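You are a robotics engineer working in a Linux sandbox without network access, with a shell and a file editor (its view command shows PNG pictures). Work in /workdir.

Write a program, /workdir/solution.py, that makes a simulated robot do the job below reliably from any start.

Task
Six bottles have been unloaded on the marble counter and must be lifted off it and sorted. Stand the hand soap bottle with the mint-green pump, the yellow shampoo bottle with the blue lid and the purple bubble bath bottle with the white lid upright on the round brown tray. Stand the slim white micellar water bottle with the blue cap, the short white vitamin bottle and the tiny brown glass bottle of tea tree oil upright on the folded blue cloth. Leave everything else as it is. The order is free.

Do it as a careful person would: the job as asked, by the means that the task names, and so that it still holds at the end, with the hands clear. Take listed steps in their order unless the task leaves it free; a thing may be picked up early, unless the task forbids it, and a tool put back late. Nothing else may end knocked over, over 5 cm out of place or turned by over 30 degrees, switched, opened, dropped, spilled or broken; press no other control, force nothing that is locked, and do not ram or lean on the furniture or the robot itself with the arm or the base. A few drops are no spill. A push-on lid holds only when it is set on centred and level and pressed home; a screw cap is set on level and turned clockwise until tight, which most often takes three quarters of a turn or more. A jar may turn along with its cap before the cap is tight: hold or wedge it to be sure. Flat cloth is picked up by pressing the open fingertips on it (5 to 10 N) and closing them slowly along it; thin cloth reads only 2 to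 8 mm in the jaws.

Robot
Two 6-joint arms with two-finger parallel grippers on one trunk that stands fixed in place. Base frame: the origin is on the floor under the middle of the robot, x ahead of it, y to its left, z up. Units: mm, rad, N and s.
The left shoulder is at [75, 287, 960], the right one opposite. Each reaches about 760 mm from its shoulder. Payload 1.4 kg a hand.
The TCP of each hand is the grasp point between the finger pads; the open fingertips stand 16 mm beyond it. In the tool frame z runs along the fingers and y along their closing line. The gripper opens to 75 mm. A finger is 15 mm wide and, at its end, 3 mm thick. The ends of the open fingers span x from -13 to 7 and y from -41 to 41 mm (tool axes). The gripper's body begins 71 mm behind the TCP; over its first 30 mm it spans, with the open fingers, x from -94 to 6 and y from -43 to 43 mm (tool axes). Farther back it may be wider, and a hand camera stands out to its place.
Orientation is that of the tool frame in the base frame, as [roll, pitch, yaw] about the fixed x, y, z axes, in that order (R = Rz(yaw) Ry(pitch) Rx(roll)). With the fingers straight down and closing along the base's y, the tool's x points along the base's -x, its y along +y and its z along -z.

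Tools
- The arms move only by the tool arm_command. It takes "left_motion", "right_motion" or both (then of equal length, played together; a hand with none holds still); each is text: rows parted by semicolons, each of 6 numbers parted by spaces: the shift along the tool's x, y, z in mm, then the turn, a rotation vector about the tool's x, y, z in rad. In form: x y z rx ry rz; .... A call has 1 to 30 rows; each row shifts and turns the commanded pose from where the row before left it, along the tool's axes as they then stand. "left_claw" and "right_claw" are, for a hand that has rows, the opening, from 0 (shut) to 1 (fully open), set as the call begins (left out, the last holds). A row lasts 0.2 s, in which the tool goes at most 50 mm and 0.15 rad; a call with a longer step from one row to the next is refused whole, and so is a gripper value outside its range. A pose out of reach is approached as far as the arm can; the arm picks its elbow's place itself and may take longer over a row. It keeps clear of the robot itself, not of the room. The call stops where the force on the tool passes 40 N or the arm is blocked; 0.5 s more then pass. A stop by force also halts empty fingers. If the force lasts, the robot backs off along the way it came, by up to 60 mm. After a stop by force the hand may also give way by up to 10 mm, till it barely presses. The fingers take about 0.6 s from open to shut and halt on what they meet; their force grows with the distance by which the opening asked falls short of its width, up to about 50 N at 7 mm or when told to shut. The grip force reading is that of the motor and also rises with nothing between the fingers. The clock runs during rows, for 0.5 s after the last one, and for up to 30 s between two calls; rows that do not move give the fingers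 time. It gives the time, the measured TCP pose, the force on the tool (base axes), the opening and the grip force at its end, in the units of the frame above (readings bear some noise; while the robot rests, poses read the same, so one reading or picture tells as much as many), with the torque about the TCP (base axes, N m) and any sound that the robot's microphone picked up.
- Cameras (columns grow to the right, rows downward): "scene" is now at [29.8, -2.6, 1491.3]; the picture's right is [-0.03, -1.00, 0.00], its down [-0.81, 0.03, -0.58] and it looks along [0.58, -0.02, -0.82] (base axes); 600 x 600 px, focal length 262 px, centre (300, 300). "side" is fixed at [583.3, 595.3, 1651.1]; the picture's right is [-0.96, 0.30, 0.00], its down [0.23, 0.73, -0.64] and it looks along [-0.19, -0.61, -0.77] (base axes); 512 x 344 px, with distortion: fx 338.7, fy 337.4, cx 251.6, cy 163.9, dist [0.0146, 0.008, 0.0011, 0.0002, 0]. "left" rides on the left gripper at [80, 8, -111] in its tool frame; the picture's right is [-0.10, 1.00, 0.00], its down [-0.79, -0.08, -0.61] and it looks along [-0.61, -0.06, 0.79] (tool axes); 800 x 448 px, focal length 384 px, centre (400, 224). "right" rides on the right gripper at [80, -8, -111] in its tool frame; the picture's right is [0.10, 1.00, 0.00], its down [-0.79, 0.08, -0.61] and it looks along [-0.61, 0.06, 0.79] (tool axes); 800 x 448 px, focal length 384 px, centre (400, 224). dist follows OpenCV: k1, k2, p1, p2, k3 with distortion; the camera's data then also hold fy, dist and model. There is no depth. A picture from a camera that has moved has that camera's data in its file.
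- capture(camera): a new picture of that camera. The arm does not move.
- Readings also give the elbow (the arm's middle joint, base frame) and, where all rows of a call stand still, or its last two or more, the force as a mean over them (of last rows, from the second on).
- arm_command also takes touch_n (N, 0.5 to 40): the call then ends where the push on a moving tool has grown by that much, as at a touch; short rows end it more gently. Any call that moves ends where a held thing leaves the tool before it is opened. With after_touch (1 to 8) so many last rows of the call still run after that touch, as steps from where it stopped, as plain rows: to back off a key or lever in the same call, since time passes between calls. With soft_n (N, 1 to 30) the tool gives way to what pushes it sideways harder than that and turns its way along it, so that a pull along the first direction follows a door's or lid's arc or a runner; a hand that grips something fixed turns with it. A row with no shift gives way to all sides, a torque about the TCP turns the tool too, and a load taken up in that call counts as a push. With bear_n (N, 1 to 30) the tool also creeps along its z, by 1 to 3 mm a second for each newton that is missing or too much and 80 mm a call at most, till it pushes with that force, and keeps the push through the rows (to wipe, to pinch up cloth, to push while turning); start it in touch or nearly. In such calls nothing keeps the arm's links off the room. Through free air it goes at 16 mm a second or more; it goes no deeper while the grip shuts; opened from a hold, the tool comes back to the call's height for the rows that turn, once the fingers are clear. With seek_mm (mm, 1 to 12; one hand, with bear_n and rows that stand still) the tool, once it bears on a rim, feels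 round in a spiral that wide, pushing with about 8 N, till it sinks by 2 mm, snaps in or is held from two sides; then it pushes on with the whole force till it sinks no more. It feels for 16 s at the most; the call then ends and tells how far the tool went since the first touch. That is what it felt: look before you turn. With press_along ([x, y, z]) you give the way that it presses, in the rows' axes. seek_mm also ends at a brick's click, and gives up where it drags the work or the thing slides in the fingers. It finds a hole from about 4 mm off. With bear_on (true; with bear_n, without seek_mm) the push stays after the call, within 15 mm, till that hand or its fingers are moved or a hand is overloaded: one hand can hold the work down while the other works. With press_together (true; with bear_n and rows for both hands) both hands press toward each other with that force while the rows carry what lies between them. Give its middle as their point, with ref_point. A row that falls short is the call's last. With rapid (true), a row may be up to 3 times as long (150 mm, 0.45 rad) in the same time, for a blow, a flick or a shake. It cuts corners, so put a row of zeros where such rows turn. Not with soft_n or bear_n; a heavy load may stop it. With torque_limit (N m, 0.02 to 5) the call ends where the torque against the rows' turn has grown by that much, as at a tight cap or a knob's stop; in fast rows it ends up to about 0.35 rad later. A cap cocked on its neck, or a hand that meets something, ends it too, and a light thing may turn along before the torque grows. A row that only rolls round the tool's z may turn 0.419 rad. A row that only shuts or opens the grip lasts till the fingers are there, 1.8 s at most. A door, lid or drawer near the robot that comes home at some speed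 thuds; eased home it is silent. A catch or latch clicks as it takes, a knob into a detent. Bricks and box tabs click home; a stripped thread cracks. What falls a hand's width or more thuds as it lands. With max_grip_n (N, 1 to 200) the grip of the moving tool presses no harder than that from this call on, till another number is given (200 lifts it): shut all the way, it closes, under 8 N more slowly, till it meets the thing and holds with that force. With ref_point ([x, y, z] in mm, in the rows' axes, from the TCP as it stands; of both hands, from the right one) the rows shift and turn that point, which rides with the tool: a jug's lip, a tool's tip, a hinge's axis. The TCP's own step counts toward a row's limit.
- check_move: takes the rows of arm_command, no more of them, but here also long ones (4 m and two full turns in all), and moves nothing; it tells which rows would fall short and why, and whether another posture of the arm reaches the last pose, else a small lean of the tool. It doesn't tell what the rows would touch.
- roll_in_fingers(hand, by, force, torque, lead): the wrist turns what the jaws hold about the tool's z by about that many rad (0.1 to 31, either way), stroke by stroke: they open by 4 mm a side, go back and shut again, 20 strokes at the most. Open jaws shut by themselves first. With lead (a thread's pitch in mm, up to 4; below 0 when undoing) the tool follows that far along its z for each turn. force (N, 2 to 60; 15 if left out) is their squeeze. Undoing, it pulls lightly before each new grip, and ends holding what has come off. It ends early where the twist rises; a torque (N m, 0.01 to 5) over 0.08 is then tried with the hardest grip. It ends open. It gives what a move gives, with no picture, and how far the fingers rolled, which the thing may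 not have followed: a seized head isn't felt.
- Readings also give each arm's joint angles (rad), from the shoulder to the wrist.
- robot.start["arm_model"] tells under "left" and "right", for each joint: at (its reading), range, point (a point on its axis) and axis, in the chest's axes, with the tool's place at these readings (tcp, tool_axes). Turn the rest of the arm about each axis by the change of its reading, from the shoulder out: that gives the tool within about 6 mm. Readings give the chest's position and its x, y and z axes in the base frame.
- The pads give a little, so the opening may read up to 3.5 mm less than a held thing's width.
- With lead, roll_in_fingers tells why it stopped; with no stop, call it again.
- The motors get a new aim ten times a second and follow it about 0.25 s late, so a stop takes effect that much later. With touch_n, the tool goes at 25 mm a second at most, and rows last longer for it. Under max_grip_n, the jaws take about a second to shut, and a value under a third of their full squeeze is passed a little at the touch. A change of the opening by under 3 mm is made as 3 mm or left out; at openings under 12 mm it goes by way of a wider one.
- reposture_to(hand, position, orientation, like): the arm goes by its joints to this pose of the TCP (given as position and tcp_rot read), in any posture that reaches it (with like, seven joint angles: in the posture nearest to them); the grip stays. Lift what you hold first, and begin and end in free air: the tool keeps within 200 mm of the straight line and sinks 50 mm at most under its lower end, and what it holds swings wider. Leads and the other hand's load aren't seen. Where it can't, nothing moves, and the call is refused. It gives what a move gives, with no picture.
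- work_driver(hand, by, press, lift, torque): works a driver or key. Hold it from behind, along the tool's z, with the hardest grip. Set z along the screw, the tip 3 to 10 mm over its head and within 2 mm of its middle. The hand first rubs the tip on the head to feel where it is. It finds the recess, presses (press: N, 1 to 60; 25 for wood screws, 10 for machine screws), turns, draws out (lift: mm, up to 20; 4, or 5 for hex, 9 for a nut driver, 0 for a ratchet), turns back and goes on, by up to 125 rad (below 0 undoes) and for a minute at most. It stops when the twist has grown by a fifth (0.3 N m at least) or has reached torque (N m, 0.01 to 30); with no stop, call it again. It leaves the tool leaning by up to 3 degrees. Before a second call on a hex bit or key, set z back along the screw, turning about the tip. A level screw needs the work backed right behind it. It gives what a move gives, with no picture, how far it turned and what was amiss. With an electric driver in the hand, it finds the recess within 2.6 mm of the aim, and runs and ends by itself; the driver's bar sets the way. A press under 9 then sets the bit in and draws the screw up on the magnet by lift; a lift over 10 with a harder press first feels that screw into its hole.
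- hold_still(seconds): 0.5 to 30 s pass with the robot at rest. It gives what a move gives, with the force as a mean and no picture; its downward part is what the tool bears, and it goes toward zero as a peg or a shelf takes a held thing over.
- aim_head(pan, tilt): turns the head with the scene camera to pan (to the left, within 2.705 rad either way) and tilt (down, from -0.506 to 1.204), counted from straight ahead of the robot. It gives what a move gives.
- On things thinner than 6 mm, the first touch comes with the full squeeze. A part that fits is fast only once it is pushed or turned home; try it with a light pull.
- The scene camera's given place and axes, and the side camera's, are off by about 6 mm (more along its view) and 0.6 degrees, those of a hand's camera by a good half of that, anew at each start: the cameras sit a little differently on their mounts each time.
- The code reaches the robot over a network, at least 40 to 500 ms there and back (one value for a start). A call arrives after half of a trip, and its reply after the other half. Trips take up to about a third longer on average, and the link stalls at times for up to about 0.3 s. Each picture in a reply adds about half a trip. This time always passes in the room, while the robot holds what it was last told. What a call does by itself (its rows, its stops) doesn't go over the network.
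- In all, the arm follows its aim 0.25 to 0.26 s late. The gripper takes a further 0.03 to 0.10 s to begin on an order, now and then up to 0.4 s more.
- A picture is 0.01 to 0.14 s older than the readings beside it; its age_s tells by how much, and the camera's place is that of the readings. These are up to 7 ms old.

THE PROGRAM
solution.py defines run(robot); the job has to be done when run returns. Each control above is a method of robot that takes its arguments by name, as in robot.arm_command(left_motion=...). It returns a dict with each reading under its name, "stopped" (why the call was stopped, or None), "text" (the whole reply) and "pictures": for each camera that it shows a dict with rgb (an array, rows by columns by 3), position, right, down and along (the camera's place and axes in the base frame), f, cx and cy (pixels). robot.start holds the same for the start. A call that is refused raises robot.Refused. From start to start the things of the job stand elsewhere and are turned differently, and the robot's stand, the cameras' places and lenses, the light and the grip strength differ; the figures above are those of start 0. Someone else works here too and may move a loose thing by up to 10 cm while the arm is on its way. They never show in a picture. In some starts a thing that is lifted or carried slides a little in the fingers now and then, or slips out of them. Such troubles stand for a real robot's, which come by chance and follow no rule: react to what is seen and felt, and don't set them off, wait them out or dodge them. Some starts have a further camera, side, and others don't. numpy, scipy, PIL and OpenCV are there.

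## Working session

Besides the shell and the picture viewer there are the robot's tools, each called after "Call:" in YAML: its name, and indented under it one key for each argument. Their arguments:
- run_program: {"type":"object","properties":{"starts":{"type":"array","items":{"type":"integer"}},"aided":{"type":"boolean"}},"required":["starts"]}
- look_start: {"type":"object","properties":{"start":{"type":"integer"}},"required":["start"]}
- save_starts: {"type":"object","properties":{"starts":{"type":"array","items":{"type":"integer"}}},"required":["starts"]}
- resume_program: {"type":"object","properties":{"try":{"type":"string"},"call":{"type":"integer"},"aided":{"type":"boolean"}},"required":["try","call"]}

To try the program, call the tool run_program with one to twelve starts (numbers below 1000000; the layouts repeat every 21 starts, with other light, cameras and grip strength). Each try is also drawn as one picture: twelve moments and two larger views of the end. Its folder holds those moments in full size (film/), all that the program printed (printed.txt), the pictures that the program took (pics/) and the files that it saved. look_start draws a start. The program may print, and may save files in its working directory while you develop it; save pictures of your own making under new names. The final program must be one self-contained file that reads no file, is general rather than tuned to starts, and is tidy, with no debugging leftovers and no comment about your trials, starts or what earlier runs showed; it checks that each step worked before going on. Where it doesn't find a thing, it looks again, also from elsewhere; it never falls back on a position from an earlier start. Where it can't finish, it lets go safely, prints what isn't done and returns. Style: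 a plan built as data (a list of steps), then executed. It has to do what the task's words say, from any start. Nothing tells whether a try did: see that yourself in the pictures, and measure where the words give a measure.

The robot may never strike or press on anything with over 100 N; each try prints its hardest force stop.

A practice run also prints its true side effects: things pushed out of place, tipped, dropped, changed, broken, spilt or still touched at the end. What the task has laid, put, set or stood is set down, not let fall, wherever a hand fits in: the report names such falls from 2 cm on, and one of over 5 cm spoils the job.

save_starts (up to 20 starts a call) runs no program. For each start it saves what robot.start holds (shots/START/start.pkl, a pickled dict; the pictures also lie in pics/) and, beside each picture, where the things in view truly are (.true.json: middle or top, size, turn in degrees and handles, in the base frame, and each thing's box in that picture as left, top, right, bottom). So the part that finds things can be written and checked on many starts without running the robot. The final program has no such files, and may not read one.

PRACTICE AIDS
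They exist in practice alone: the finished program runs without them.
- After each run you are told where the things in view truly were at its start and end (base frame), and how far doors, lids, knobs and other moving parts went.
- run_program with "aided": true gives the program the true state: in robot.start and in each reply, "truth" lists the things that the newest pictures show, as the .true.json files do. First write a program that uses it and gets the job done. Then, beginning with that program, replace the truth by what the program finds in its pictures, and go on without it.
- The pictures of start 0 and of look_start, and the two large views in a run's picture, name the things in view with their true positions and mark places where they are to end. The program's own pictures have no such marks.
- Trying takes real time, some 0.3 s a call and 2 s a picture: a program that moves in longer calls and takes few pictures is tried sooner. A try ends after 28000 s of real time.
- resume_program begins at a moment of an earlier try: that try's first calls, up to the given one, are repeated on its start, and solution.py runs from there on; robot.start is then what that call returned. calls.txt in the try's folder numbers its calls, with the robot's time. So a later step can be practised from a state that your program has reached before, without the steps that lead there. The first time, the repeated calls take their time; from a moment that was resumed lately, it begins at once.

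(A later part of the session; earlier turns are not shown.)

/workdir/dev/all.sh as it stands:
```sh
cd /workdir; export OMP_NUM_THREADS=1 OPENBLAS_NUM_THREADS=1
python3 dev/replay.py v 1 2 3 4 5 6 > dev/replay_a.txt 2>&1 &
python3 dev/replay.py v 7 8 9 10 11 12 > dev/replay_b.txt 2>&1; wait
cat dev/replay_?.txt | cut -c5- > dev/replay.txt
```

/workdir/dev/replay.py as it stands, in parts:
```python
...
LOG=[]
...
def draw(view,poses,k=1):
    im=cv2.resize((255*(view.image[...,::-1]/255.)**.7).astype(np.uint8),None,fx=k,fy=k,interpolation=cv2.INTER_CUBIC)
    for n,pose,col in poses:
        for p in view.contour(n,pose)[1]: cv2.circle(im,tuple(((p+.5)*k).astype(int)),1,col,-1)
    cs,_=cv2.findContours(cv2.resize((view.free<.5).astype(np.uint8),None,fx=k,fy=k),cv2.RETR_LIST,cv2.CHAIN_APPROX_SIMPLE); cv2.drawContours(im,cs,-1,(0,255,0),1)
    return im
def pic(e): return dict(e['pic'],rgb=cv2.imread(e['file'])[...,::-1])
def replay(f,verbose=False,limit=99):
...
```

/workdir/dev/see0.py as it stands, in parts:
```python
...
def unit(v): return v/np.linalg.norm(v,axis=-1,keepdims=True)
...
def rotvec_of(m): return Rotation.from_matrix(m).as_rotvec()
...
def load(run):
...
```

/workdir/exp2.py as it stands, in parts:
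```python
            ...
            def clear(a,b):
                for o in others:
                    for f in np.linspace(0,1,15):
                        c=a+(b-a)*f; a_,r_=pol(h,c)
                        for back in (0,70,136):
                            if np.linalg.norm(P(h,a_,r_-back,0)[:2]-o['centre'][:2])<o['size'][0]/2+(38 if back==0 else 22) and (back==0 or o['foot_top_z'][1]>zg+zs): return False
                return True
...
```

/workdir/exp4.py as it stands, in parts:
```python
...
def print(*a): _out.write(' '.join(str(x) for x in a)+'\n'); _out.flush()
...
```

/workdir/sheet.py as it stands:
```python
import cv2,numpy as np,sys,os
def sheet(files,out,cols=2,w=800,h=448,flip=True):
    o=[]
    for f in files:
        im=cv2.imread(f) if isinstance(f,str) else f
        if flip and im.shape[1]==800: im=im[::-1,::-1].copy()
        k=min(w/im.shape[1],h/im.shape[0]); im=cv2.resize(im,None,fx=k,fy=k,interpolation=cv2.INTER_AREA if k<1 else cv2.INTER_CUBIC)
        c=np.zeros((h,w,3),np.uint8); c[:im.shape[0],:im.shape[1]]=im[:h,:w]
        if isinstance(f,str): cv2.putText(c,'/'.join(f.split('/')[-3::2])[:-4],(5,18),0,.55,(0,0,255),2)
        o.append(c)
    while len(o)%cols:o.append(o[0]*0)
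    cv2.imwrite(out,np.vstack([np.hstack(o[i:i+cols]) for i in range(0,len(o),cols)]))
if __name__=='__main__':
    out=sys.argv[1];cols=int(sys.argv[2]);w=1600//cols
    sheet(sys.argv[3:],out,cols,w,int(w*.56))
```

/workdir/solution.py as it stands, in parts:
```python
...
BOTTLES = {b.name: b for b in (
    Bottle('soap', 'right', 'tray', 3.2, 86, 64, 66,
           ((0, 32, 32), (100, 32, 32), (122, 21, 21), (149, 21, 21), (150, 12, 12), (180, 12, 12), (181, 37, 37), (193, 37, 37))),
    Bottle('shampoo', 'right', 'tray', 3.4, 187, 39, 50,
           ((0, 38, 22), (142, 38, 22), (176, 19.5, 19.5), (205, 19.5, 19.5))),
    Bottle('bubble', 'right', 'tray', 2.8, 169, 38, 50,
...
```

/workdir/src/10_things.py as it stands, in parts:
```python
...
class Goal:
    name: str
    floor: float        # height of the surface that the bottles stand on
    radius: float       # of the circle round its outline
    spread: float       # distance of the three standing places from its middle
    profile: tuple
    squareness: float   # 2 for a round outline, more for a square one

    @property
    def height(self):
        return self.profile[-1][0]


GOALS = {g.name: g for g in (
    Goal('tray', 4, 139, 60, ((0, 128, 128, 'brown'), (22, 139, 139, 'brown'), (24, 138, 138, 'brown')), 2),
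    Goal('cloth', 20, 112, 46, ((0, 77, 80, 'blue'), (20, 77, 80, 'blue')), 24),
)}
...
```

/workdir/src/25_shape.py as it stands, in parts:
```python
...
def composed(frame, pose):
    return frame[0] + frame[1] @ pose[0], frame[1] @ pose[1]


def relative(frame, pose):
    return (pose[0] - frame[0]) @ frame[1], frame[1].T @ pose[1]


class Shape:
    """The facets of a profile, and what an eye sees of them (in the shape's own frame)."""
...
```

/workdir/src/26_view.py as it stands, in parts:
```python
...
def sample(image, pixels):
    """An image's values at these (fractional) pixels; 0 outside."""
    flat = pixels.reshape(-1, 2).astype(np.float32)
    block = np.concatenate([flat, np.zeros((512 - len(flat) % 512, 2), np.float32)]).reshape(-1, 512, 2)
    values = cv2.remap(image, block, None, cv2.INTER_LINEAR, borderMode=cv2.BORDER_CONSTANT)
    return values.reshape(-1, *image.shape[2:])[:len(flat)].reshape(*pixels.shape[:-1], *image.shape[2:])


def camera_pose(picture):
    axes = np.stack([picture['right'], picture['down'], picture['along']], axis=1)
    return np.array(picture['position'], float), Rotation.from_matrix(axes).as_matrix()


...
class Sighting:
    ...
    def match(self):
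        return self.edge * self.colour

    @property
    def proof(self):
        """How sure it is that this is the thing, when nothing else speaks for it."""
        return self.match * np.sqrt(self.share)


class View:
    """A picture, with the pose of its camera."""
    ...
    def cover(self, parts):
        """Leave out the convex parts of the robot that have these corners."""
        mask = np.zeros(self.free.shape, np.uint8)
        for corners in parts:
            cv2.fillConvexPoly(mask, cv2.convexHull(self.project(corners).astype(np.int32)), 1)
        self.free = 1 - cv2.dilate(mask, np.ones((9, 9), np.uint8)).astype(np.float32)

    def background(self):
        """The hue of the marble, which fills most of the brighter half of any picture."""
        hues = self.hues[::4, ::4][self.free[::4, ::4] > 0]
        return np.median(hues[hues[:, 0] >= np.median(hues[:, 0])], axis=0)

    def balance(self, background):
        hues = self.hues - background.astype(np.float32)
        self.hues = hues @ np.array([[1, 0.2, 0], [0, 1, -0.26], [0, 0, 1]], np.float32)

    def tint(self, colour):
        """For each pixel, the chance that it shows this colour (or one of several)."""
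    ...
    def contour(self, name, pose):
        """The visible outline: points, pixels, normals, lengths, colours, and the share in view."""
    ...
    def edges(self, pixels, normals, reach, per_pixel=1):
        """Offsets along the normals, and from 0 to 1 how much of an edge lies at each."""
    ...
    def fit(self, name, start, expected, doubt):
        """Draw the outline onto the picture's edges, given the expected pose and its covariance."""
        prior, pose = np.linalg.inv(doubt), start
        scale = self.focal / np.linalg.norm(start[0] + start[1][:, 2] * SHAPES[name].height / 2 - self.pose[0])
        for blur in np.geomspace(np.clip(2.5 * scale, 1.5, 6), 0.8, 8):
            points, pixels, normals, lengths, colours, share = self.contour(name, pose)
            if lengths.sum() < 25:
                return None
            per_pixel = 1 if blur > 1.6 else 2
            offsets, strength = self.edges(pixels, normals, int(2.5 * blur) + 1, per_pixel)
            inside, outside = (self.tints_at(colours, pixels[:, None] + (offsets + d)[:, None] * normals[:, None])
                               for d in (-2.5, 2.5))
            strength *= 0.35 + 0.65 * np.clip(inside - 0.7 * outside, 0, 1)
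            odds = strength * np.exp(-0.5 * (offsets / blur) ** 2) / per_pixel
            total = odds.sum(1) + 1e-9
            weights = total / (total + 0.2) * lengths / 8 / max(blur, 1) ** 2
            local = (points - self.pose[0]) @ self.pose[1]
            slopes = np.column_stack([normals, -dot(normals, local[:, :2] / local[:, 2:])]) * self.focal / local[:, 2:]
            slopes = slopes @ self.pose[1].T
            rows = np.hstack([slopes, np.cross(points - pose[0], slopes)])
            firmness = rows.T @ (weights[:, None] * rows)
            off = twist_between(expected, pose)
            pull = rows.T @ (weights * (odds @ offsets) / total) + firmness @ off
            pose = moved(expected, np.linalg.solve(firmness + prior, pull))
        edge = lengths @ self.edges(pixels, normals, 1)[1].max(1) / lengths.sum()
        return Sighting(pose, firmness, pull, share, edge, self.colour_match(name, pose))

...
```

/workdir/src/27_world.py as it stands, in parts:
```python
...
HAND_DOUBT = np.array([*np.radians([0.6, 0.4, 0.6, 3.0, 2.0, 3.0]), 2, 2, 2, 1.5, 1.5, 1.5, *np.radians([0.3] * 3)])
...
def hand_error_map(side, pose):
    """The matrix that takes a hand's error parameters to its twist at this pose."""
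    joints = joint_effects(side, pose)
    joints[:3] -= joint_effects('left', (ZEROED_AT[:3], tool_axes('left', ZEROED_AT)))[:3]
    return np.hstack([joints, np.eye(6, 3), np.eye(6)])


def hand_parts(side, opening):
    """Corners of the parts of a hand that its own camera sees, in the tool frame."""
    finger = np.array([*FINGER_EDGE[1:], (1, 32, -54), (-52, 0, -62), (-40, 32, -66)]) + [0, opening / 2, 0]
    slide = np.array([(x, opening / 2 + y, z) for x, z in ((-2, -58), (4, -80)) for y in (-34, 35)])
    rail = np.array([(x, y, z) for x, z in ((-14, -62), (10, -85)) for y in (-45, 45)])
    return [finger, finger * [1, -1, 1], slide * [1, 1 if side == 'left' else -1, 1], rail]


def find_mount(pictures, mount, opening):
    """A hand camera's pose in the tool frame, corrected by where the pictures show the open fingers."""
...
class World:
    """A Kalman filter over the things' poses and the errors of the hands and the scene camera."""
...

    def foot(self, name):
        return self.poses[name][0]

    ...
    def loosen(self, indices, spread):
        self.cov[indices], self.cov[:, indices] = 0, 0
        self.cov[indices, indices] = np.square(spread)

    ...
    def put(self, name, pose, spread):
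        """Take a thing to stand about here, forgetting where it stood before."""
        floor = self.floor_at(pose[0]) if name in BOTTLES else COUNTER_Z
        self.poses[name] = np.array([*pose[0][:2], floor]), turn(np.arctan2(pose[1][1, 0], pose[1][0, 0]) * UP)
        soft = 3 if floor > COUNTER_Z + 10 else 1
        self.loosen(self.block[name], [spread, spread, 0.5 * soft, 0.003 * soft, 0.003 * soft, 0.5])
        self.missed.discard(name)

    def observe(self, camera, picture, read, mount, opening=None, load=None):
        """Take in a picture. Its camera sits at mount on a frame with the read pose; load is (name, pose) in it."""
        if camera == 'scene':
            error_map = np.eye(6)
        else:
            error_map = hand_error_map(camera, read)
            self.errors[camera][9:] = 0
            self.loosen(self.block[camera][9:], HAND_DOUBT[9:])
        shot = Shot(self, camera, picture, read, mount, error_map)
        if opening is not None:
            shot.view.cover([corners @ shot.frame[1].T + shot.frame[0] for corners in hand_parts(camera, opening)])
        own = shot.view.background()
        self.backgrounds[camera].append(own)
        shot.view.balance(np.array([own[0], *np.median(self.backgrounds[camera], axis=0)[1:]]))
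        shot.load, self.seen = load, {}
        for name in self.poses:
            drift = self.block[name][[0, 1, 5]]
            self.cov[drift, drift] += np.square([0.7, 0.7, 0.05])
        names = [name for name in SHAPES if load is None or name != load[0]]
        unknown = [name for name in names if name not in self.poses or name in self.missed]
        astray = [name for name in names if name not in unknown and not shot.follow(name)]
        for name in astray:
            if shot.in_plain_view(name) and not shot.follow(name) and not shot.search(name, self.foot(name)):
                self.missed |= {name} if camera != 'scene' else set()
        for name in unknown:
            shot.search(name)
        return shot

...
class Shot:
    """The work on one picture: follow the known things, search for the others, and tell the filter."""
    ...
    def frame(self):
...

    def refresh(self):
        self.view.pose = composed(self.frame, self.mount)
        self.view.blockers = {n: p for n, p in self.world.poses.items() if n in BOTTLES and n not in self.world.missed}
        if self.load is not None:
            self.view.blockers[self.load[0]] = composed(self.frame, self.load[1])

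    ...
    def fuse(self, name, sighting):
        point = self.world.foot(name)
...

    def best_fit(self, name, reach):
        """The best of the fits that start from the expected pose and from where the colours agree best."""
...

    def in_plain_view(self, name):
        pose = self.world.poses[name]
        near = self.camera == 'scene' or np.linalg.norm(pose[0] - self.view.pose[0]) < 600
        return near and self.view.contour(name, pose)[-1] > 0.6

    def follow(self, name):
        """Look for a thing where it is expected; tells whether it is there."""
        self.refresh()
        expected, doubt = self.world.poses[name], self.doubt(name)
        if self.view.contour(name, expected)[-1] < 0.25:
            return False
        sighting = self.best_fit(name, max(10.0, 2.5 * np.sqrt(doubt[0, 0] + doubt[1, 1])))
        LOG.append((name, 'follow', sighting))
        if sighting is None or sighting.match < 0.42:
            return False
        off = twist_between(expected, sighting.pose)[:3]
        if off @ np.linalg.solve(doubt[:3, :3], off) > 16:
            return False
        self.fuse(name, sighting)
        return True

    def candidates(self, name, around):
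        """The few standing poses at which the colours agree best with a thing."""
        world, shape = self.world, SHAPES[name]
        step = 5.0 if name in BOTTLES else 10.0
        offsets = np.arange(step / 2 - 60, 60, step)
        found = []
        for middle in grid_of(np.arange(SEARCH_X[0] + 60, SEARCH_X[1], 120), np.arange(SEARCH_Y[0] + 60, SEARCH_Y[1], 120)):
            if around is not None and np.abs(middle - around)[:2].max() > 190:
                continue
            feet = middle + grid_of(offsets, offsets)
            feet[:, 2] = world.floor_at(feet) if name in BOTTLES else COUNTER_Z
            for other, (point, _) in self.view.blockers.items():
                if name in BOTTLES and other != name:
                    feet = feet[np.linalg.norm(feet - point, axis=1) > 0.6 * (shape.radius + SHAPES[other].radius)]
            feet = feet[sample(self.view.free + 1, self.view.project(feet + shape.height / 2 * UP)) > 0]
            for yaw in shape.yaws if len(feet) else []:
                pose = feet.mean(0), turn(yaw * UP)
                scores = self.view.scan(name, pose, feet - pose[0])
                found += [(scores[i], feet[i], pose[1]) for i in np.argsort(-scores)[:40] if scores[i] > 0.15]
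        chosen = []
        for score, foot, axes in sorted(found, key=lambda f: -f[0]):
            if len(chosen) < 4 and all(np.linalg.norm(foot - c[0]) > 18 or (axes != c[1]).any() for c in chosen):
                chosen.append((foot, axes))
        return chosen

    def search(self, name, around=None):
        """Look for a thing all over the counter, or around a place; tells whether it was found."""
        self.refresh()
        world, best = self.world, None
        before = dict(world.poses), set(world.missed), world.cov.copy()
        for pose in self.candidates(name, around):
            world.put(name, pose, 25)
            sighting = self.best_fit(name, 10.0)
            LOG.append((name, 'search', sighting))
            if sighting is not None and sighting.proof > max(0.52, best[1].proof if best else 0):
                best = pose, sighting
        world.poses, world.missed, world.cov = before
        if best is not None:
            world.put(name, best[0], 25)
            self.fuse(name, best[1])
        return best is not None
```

```bash
cd /workdir; ls v/r | grep -E "start(3|10|7|5)_" | tr '\n' ' ' | cut -c1-1500; python3 - <<'E'
import pickle,glob,sys
sys.path.insert(0,'/workdir')
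from sheet import sheet
def f(s,tag,i=0):
    p=glob.glob('dev/fits/*_start%d.pkl'%s)[0]; e=[e for e in pickle.load(open(p,'rb')) if e['tag']==tag][i]
    return 'v/r/%s_%s.jpg'%(p.split('/')[-1][:-4],e['file'].split('/')[-1][:-4])
sheet([f(3,'survey'),f(3,'survey',1),f(10,'near micellar'),f(7,'far oil'),f(5,'pre micellar'),f(9,'pre vitamin')],'v/a.png',2,800,448)
E
```

```text
006_start10_002_left.jpg 006_start10_005_left.jpg 006_start10_009_right.jpg 006_start10_011_scene.jpg 006_start10_013_left.jpg 006_start10_016_left.jpg 006_start10_021_left.jpg 006_start10_052_left.jpg 006_start10_055_scene.jpg 006_start10_057_right.jpg 006_start10_060_right.jpg 006_start10_063_right.jpg 006_start10_080_right.jpg 006_start10_083_right.jpg 006_start10_086_right.jpg 006_start10_120_right.jpg 006_start10_123_right.jpg 006_start10_125_right.jpg 006_start10_128_right.jpg 006_start10_157_right.jpg 006_start10_160_right.jpg 006_start10_162_right.jpg 006_start10_165_right.jpg 006_start10_197_right.jpg 006_start10_200_scene.jpg 006_start10_202_left.jpg 006_start10_204_left.jpg 006_start10_208_left.jpg 006_start10_235_left.jpg 006_start10_237_left.jpg 006_start10_239_left.jpg 006_start10_242_left.jpg 006_start10_272_left.jpg 006_start10_274_scene.jpg 006_start3_002_left.jpg 006_start3_004_left.jpg 006_start3_008_right.jpg 006_start3_010_scene.jpg 006_start3_012_left.jpg 006_start3_015_left.jpg 006_start3_019_left.jpg 006_start3_052_left.jpg 006_start3_055_scene.jpg 006_start3_057_right.jpg 006_start3_060_right.jpg 006_start3_063_right.jpg 006_start3_078_right.jpg 006_start3_081_right.jpg 006_start3_084_right.jpg 006_start3_099_right.jpg 006_start3_102_right.jpg 006_start3_106_right.jpg 006_start3_139_right.jpg 006_start3_141_right.jpg 006_start3_144_right.jpg 006_start3_147_right.jpg 006_start3_175_right.jpg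 006_start3_178_scene.jpg 006_start3_180_left.jpg 006_start3_1
```

View /workdir/v/a.png

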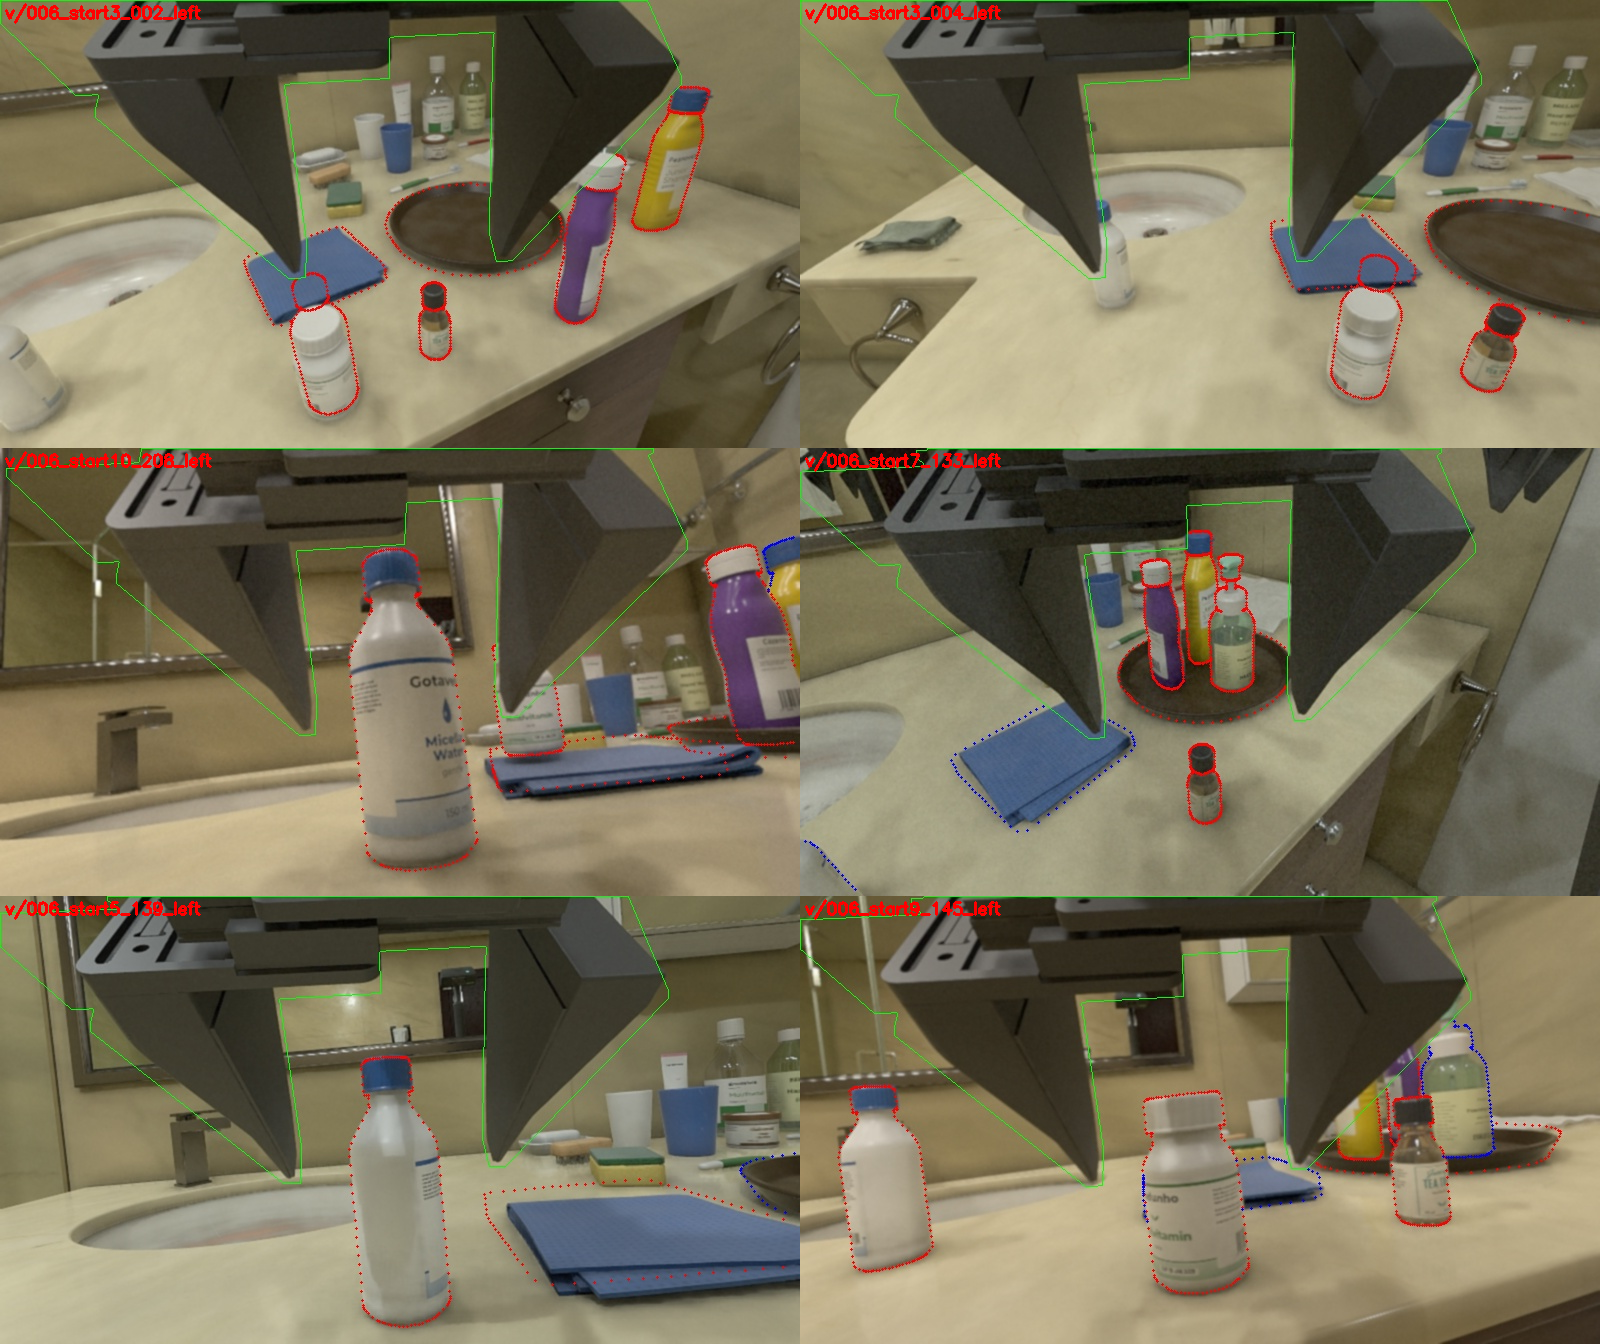

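```bash
cd /workdir; export OMP_NUM_THREADS=1 OPENBLAS_NUM_THREADS=1; cat > dev/clothfit.py <<'E'
import sys
src=open('dev/replay.py').read().split("if __name__")[0]; exec(src)
V=[]
for f in glob.glob('dev/fits/*.pkl'):
    for e in pickle.load(open(f,'rb')):
        if e['tag'].split()[0] in('survey','far','clear') and 'cloth' in e['truth'] and e['cam']!='right':
            v=View(pic(e),(e['fit']['eye'],e['fit']['axes']))
            if e['cam']!='scene': v.cover([c@e['tool'][1].T+e['tool'][0] for c in []])
            v.balance(v.background()); v.blockers={n:p for n,(p,t) in e['truth'].items() if n in BOTTLES}
            if v.contour('cloth',e['truth']['cloth'][0])[-1]>.8 and len(V)<45:
                t=v.tint('blue'); v.hues=None; v.image=None; V.append((v,e['truth']['cloth'][0],f))
print(len(V))
def score(x):
    SHAPES['cloth']=Shape(((0,x[0]-x[5],x[1]-x[5],'blue'),(x[2]/2,x[0],x[1],'blue'),(x[2],x[0],x[1],'blue')),24); s=0
    for v,p,f in V:
        p=(p[0]+p[1]@[x[3],x[4],0],p[1])
        pts,px,nn,ll,col,sh=v.contour('cloth',p); t=v.tint('blue')
        s+=sum(ll@(sample(t,px-d*nn)-sample(t,px+d*nn)) for d in(1.5,3))/ll.sum()/2
    return s/len(V)
x=np.array([77,80,20,0,0,0.]); b=score(x); print(b)
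for st in(3,3,1.5,1.5,.7):
    for i in range(6):
        for d in(-st,st):
            y=x.copy(); y[i]+=d; s=score(y)
            if s>b: x,b=y,s
    print(x,b)
E
python3 dev/clothfit.py
```

```text
45
0.5057066660931298
[74. 77. 17.  0.  3.  0.] 0.6392195995973343
[77. 77. 14.  0.  3.  3.] 0.6871046975399496
[77.  78.5 12.5  0.   3.   3. ] 0.7030601771066013
[78.5 78.5 12.5  0.   3.   3. ] 0.7031067091065789
[77.8 78.5 12.5  0.7  3.   3. ] 0.713078109471507
```

```bash
cd /workdir; python3 - <<'E'
p='src/10_things.py'; s=open(p).read()
s=s.replace("((0, 77, 80, 'blue'), (20, 77, 80, 'blue'))","((0, 75, 75.5, 'blue'), (6, 78, 78.5, 'blue'), (13, 78, 78.5, 'blue'))")
s=s.replace("""    squareness: float   # 2 for a round outline, more for a square one

    @property
    def height(self):
        return self.profile[-1][0]
""","""    squareness: float   # 2 for a round outline, more for a square one

    @property
    def height(self):
        return max(self.floor, self.profile[-1][0])
""")
open(p,'w').write(s)
p='src/26_view.py'; s=open(p).read()
s=s.replace("""        edge = lengths @ self.edges(pixels, normals, 1)[1].max(1) / lengths.sum()
""","""        weights = lengths / ((colours[:, None] == colours) @ lengths + 10) ** 0.6
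        edge = weights @ self.edges(pixels, normals, 1)[1].max(1) / weights.sum()
""")
open(p,'w').write(s)
p='src/27_world.py'; s=open(p).read()
s=s.replace("""            self.loosen(self.block[camera][9:], HAND_DOUBT[9:])
""","""            self.loosen(self.block[camera][9:], HAND_DOUBT[9:])
            self.cov[self.block[camera], self.block[camera]] += (0.04 * HAND_DOUBT) ** 2
""")
s=s.replace("""        unknown = [name for name in names if name not in self.poses or name in self.missed]
        astray = [name for name in names if name not in unknown and not shot.follow(name)]
""","""        astray = [name for name in names if self.knows(name) and not shot.follow(name)]
""")
s=s.replace("""        for name in unknown:
            shot.search(name)
""","""        for name in names:
            if not self.knows(name):
                shot.search(name)
""")
s=s.replace("""    def foot(self, name):
""","""    def knows(self, name):
        return name in self.poses and name not in self.missed

    def foot(self, name):
""")
a=s.index("    def in_plain_view("); b=s.index("    def follow(")
s=s[:a]+'''    def share_in_view(self, name):
        """How much of a thing should show; a flat thing seen at a low angle counts as hidden."""
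        pose = self.world.poses[name]
        if name in GOALS and unit(self.view.pose[0] - pose[0])[2] < 0.42:
            return 0.0
        return self.view.contour(name, pose)[-1]

    def in_plain_view(self, name):
        near = self.camera == 'scene' or np.linalg.norm(self.world.foot(name) - self.view.pose[0]) < 600
        return near and self.share_in_view(name) > 0.6

'''+s[b:]
s=s.replace("if self.view.contour(name, expected)[-1] < 0.25:","if self.share_in_view(name) < 0.25:")
s=s.replace("""            for other, (point, _) in self.view.blockers.items():
                if name in BOTTLES and other != name:
                    feet = feet[np.linalg.norm(feet - point, axis=1) > 0.6 * (shape.radius + SHAPES[other].radius)]
""","")
a=s.index("    def search(")
s=s[:a]+'''    def rivals(self, name, point):
        """The other bottles that are believed to stand at this place."""
        others = [other for other in BOTTLES if other != name and name in BOTTLES and self.world.knows(other)]
        return [other for other in others if np.linalg.norm(self.world.foot(other) - point)
                < 0.8 * (SHAPES[name].radius + SHAPES[other].radius)]

    def search(self, name, around=None):
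        """Look for a thing all over the counter, or around a place; tells whether it was found."""
        self.refresh()
        world, best, best_proof = self.world, None, 0.52
        before = dict(world.poses), set(world.missed), world.cov.copy()
        for pose in self.candidates(name, around):
            rivals = self.rivals(name, pose[0])
            world.put(name, pose, 25)
            self.refresh(without=rivals)
            sighting = self.best_fit(name, 10.0) if self.share_in_view(name) > 0.3 else None
            LOG.append((name, 'search', sighting))
            claims = [world.seen[rival].proof + 0.03 if rival in world.seen else 0.7 for rival in rivals]
            if sighting is not None and sighting.proof > max([best_proof, *claims]):
                best, best_proof = (pose, sighting, rivals), sighting.proof
        world.poses, world.missed, world.cov = before
        if best is None:
            return False
        pose, sighting, rivals = best
        for rival in rivals:
            del world.poses[rival]
        world.put(name, pose, 25)
        self.fuse(name, sighting)
        return True


'''
s=s.replace("""    def refresh(self):
        self.view.pose = composed(self.frame, self.mount)
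        self.view.blockers = {n: p for n, p in self.world.poses.items() if n in BOTTLES and n not in self.world.missed}
""","""    def refresh(self, without=()):
        self.view.pose = composed(self.frame, self.mount)
        self.view.blockers = {n: self.world.poses[n] for n in BOTTLES if self.world.knows(n) and n not in without}
""")
s=s.replace("if shot.in_plain_view(name) and not","if self.knows(name) and shot.in_plain_view(name) and not")
s=s.replace("""    def in_plain_view(self, name):
""","""    def in_plain_view(self, name):
        self.refresh()
""")
open(p,'w').write(s)
E
bash dev/all.sh; grep -E "survey|clear" dev/replay.txt | awk '{c[$1]++; if(c[$1]==4) print}'; echo;  grep -E "!|[=~][0-9]{3}|[=~][2-9][0-9]" dev/replay.txt | cut -c1-100
```

```text
start1 clear          scene 1.0s sha=4 bub=3 soa=4 mic=4 oil=3 vit=3 tra=1 clo=3
start2 clear          scene 0.8s sha=3 bub=2 soa=2 mic=2 oil=2 vit=2 tra=2 clo=3
start3 clear          scene 1.4s sha=2 bub=2 soa=1 mic=2 oil=3 vit=2 tra=2 clo=4
start4 clear          scene 2.3s sha=5 bub=2 soa=5 mic=2 oil=2 vit=0 tra=6 clo=4
start5 clear          scene 0.8s sha=4 bub=3 soa=6 mic=6 oil=4 vit=4 tra=4 clo=9
start6 clear          scene 0.8s sha=3 bub=1 soa=5 mic=7 oil=2 vit=4 tra=2 clo=5
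start7 clear          scene 1.5s sha~4 bub=2 soa=4 mic=3 oil=2 vit=3 tra=2 clo=3
start8 clear          scene 0.8s sha=1 bub=2 soa=2 mic=0 oil=0 vit=0 tra=3 clo=5
start9 clear          scene 1.2s sha=3 bub=3 soa=3 mic=5 oil=3 vit=3 tra=4 clo=6
start10 clear          scene 1.3s sha~2 bub=2 soa=5 mic=5 oil=1 vit=2 tra=5 clo=5
start11 clear          scene 0.9s sha=0 bub=2 soa=2 mic=4 oil=2 vit=3 tra=1 clo=0
start12 clear          scene 1.1s sha=4 bub=6 soa=7 mic=3 oil=1 vit=6 tra=6 clo=8

start2 near oil       left  1.0s sha=20 bub=3 soa~3 mic=0 oil=1 vit=1 tra~1 clo~4 rel [ 0.4  1.1 -0.
start2 back oil       left  0.3s sha=21 bub~3 soa~3 mic=1 oil=1 vit~1 tra~1 clo~4
start3 far soap       right 2.3s sha!5 bub=2 soa=1 mic~1 oil=1 vit=1 tra=3 clo=3
start3 pre soap       right 1.1s sha!5 bub=1 soa=1 mic~1 oil~1 vit~1 tra~3 clo~3 rel [-1.9 11.8  1.6
start3 near soap      right 1.1s sha!5 bub=1 soa=0 mic~0 oil~0 vit~1 tra~3 clo~3 rel [-0.1  2.3 -1.2
start3 back soap      right 2.1s sha!160 bub~99 soa=4 mic=2 oil!1 vit=2 tra~111 clo~3
start3 end            scene 3.5s sha!160 bub=5 soa=1 mic=1 oil=4 vit=2 tra~111 clo=2
start4 survey         right 2.2s sha? bub=3 soa=6 mic~2 oil=15 vit=1 tra=5 clo=30
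start4 near vitamin   left  1.0s sha~3 bub=3 soa~3 mic~1 oil=6 vit!1 tra~1 clo~2 rel [-0.1  1.3  3.2
start6 survey         left  4.7s sha? bub=35 soa=57 mic=25 oil=14 vit=8 tra=41 clo=29
start6 survey         left  1.5s sha? bub~22 soa~32 mic=10 oil=10 vit=1 tra=22 clo=15
start8 near vitamin   left  0.8s sha=2 bub~1 soa=2 mic~1 oil=2 vit!1 tra~1 clo~7 rel [-0.6  1.6  0.6
start11 near oil       left  0.8s sha=1 bub=0 soa=20 mic~0 oil=1 vit=2 tra~2 clo~5 rel [0.2 0.7 0.2]
start11 back oil       left  0.5s sha~1 bub=1 soa~20 mic~0 oil=1 vit=1 tra~2 clo=6
start11 far micellar   left  0.7s sha~1 bub=1 soa~20 mic=1 oil=1 vit=1 tra=2 clo=5
start11 pre micellar   left  0.4s sha~1 bub~0 soa~20 mic=0 oil=1 vit=1 tra~2 clo~6 rel [-0.2  0.7  2
start11 near micellar  left  0.4s sha~1 bub~0 soa~20 mic=1 oil=0 vit=1 tra~2 clo~6 rel [-0.2  0.3  1
start11 back micellar  left  0.9s sha=1 bub=1 soa~20 mic=2 oil=1 vit=2 tra~2 clo~7
start12 survey         left  4.9s sha? bub=14 soa=33 mic? oil=10 vit? tra=24 clo=16
start12 survey         left  2.0s sha? bub~13 soa~29 mic=4 oil=6 vit? tra=19 clo=10
```

```bash
cd /workdir; cat > dev/show.py <<'E'
import pickle,glob,sys
sys.path.insert(0,'/workdir')
from sheet import sheet
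import numpy as np
def f(s,tag,i=0):
    p=glob.glob('dev/fits/*_start%s.pkl'%s)[0]; e=[e for e in pickle.load(open(p,'rb')) if e['tag']==tag][int(i)]
    for r in pickle.load(open('dev/rec_%s.pkl'%s,'rb')):
        if r[9]==e['file'] and r[3] in tag: print(s,r[1:5],np.round(r[5:9],2))
    return 'v/r/%s_%s.jpg'%(p.split('/')[-1][:-4],e['file'].split('/')[-1][:-4])
sheet([f(*a.split(':')) for a in sys.argv[1:]],'v/a.png',2,800,448)
E
python3 dev/show.py "4:near vitamin" "8:near vitamin" "5:pre shampoo" "6:near shampoo"; grep -E "(pre|near) " dev/replay.txt | python3 -c "
import sys,re,numpy as np,collections
D=collections.defaultdict(list)
for l in sys.stdin:
    k=l.split(); v=np.array(re.search(r'rel \[(.*)\]',l).group(1).split(),float)
    seen=(k[2][:3]+'=') in l
    if np.linalg.norm(v)>4.5 or not seen: print(k[:3],v,seen)
"
```

```text
4 ('near vitamin', 'left', 'vitamin', 'follow') [2.1 1.  0.8 0.5]
4 ('near vitamin', 'left', 'vitamin', 'follow') [2.1 1.  0.8 0.5]
4 ('near vitamin', 'left', 'vitamin', 'search') [17.62  0.82  0.35  0.56]
4 ('near vitamin', 'left', 'vitamin', 'search') [34.22  0.78  0.33  0.57]
4 ('near vitamin', 'left', 'vitamin', 'search') [17.11  0.81  0.43  0.39]
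4 ('near vitamin', 'left', 'vitamin', 'search') [20.74  0.85  0.36  0.41]
8 ('near vitamin', 'left', 'vitamin', 'follow') [0.48 1.   0.88 0.48]
8 ('near vitamin', 'left', 'vitamin', 'follow') [0.48 1.   0.88 0.48]
8 ('near vitamin', 'left', 'vitamin', 'search') [134.86   0.58   0.8    0.86]
8 ('near vitamin', 'left', 'vitamin', 'search') [48.67  0.68  0.29  0.5 ]
8 ('near vitamin', 'left', 'vitamin', 'search') [63.2   0.63  0.57  0.53]
8 ('near vitamin', 'left', 'vitamin', 'search') [42.4   0.7   0.28  0.48]
5 ('pre shampoo', 'right', 'shampoo', 'follow') [14.19  0.5   0.97  0.73]
6 ('near shampoo', 'right', 'shampoo', 'follow') [4.83 0.56 0.96 0.81]
['start3', 'near', 'bubble'] [-2.5 24.3 -4.7] True
['start3', 'pre', 'bubble'] [ 2.5  3.2 -8.7] True
['start3', 'near', 'bubble'] [-1.  23.2 -2. ] True
['start3', 'pre', 'bubble'] [-0.4 23.6  2. ] True
['start3', 'near', 'bubble'] [-0.6 23.3 -0.5] True
['start3', 'pre', 'shampoo'] [ 2.5 26.  -4.3] True
['start3', 'near', 'shampoo'] [ 0.3 24.2  5.8] True
['start3', 'pre', 'soap'] [-1.9 11.8  1.6] True
['start4', 'near', 'vitamin'] [-0.1  1.3  3.2] False
['start5', 'pre', 'shampoo'] [ 3.8 -0.5 13. ] True
['start5', 'near', 'shampoo'] [4.4 0.6 8.1] True
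['start6', 'pre', 'shampoo'] [-1.1 -0.1  9.1] True
['start6', 'near', 'shampoo'] [-0.8  0.9  7.5] True
['start6', 'near', 'soap'] [0.4 4.  2.6] True
['start8', 'near', 'vitamin'] [-0.6  1.6  0.6] False
['start9', 'pre', 'shampoo'] [ 0.1 -2.9  9.7] True
['start9', 'near', 'shampoo'] [-0.7 -0.7  7.1] True
['start9', 'pre', 'soap'] [-0.4  4.1  4.3] True
['start11', 'pre', 'shampoo'] [-0.3 -0.2  5.4] True
['start11', 'near', 'shampoo'] [-0.6  0.2  5.1] True
['start12', 'near', 'vitamin'] [ -0.  -28.4   6.8] True
['start12', 'near', 'oil'] [10.1 -9.5  2.8] True
```

View /workdir/v/a.png

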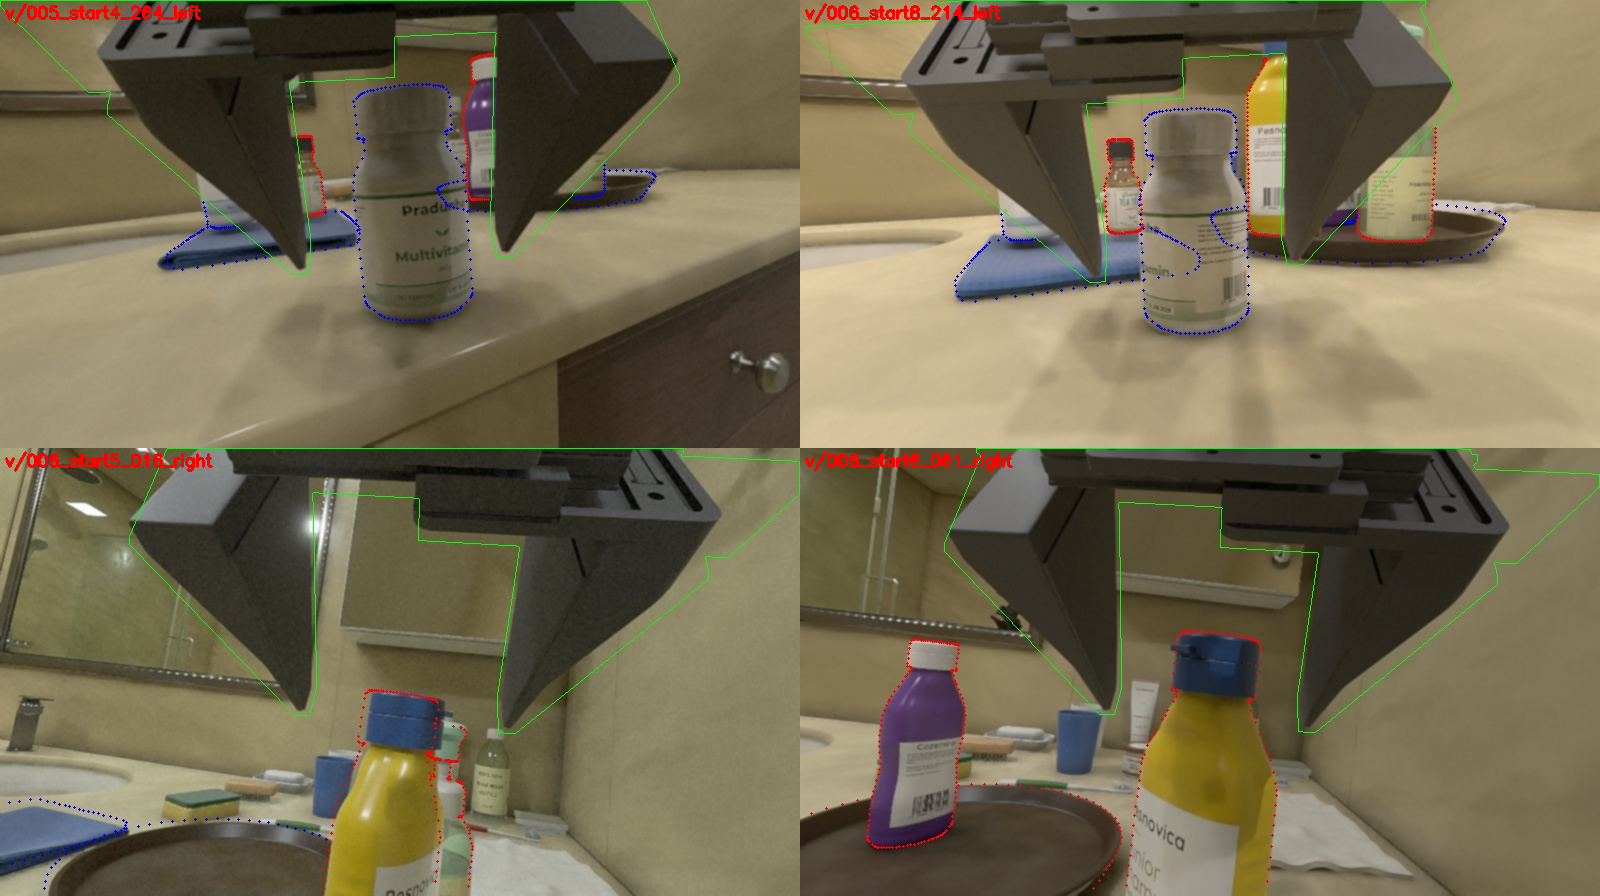

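```bash
cd /workdir; export OMP_NUM_THREADS=1 OPENBLAS_NUM_THREADS=1; python3 - <<'E'
p='src/26_view.py'; s=open(p).read()
s=s.replace("""        return self.edge * self.colour

""","""        return self.edge * np.sqrt(self.colour)

""")
s=s.replace("return self.match * np.sqrt(self.share)","return self.edge * self.colour * np.sqrt(self.share)")
open(p,'w').write(s)
p='src/27_world.py'; s=open(p).read()
s=s.replace("sighting.match < 0.42","sighting.match < 0.52")
s=s.replace("""    def share_in_view(self, name):
""",'''    def find_held(self, name, pose):
        """A bottle's pose in the jaws, where it may have slid or swung since it had this one; None if unseen."""
        point, axes = composed(self.frame, pose)
        closing = self.frame[1][:, 1]
        modes = np.array([[*8 * axes[:, 2], 0, 0, 0], [*0.08 * np.cross(closing, point - self.frame[0]), *0.08 * closing]])
        doubt = modes.T @ modes + np.diag(np.square([3, 3, 3, 0.02, 0.02, 0.2]))
        best, best_match = None, 0.45
        for slide in range(0, 60, 8):
            start = point - slide * axes[:, 2], axes
            sighting = self.view.fit(name, start, start, doubt)
            LOG.append((name, 'held', sighting))
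            if sighting is not None and sighting.match - 0.001 * slide > best_match:
                best, best_match = relative(self.frame, sighting.pose), sighting.match - 0.001 * slide
        return best

    def share_in_view(self, name):
''')
open(p,'w').write(s)
E
cat > dev/held.py <<'E'
import sys
src=open('dev/replay.py').read().split("if __name__")[0]; exec(src)
for a in sys.argv[1:]:
    f=glob.glob('dev/fits/*_start%s.pkl'%a)[0]; E=pickle.load(open(f,'rb')); W=World(); mounts={}
    for cam in('left','right'):
        es=[e for e in E if e['cam']==cam and e['opening']>74][:3]
        mounts[cam]=find_mount([pic(e) for e in es],relative(es[0]['tool'],camera_pose(es[0]['pic'])),es[0]['opening'])
    for e in E:
        k=e['tag'].split(); cam=e['cam']
        if cam=='scene': continue
        sh=Shot(W,cam,pic(e),e['tool'],mounts[cam],hand_error_map(cam,e['tool']))
        sh.view.cover([c@sh.frame[1].T+sh.frame[0] for c in hand_parts(cam,e['opening'])]); own=sh.view.background(); W.backgrounds[cam].append(own)
        if k[0]=='near':
            n=k[1]; b=BOTTLES[n]; T=e['truth'][n][0]; ax=e['tool'][1].T@T[1]; load=(-b.grip_z*ax[:,2],ax); z0=None
        if k[0] in('lift','over'):
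            sh.view.balance(np.array([own[0],*np.median(W.backgrounds[cam],axis=0)[1:]])); LOG.clear(); t0=time.time()
            r=sh.find_held(n,load); T=e['truth'][n][0]
            m=np.array([s.match if s else 0 for _,_,s in LOG])*100
            if r is not None:
                g=-r[0]@r[1]; up=(e['tool'][1]@r[1])[:,2]
                print(a,'%-14s'%e['tag'],'open %.0f'%e['opening'],'grip',g-[0,0,b.grip_z],'read-true z %.0f'%(e['tool'][0][2]-T[0][2]-b.grip_z),'tilt',np.degrees(rotvec_of(r[1]@load[1].T))[:2],'true tilt %.1f'%np.degrees(np.arccos(T[1][2,2])),m.astype(int),'%.1fs'%(time.time()-t0))
            else: print(a,e['tag'],'open %.0f'%e['opening'],None,m.astype(int))
            cv2.imwrite('v/r/%s_%s.jpg'%(os.path.basename(f)[:-4],os.path.basename(e['file'])[:-4]),draw(sh.view,[(n,composed(sh.frame,r or load),(0,0,255))]))
E
python3 dev/held.py 9 10 7 5
```

```text
Traceback (most recent call last):
  File "/workdir/dev/held.py", line 17, in <module>
    r=sh.find_held(n,load); T=e['truth'][n][0]
                              ~~~~~~~~~~^^^
KeyError: 'shampoo'
```

```bash
cd /workdir; export OMP_NUM_THREADS=1 OPENBLAS_NUM_THREADS=1; cat dev/bootall.py; sed -n '/^def load/,/^def [a-z]*(/p' dev/see0.py | head -40; sed -n '/^def truth_poses/,/^def /p' dev/see0.py
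```

```text
exec(open('dev/boot.py').read().split("if __name__")[0])
cv2.setNumThreads(1)
for run in sys.argv[1:]:
    rng=np.random.default_rng(0); out=[]
    for e in load(run):
        k=e['tag'].split()[0]
        if k not in('survey','pre','far','near','back','over','clear','end','lift','carry'): continue
        if k=='carry' and e['cam']=='scene': continue
        if k in('over','lift','carry'):
            n=e['tag'].split()[1]; e['held']=n; e['held_truth']=e['truth'].pop(n)
        try: v,B,names,sd=fit(e,rng)
        except Exception as x: print(run,e['tag'],x); continue
        e['fit']=dict(eye=v.eye,axes=v.axes,pivot=v.pivot,sd=sd,poses={n:b[1] for n,b in zip(names,B)},support={n:support(v,b,B) for n,b in zip(names,B)})
        out.append(e)
    pickle.dump(out,open('dev/fits/'+os.path.basename(run)+'.pkl','wb'))
def load(run):
    from tags import tags
    last={}
    for t,f,r in tags(run):
        cam=r['cam']; tool=None; op=75
        if cam in('left','right'):
            tool=(np.array(r['read'][cam+'_position'],float),Rotation.from_euler('xyz',r['read'][cam+'_tcp_rot']).as_matrix()); op=r['read'][cam+'_opening']
        last.update(truth_poses(r['truth']))
        yield dict(tag=t,file=f,cam=cam,tool=tool,opening=op,truth=dict(last),pic=r['pictures'][cam],read=r['read'])
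def mkview(e): return View(e['pic'],cv2.imread(e['file'])[...,::-1],e['tool'],e['opening'],e['cam'])
def truth_poses(truth):
    o={}
    for n,v in TN.items():
        ts=[t for t in truth if t['name']==v]
        if not ts: continue
        t=ts[0]
        if n=='tray': p=[*t.get('top',t.get('centre'))[:2],800]
        elif n=='cloth': p=[*t['centre'][:2],800]
        else: p=[*t['centre'][:2],t['foot_top_z'][0]]
        o[n]=((np.array(p,float),turn([0,0,np.radians(t['yaw'])])),t.get('tilt',0))
    return o
def load(run):
```

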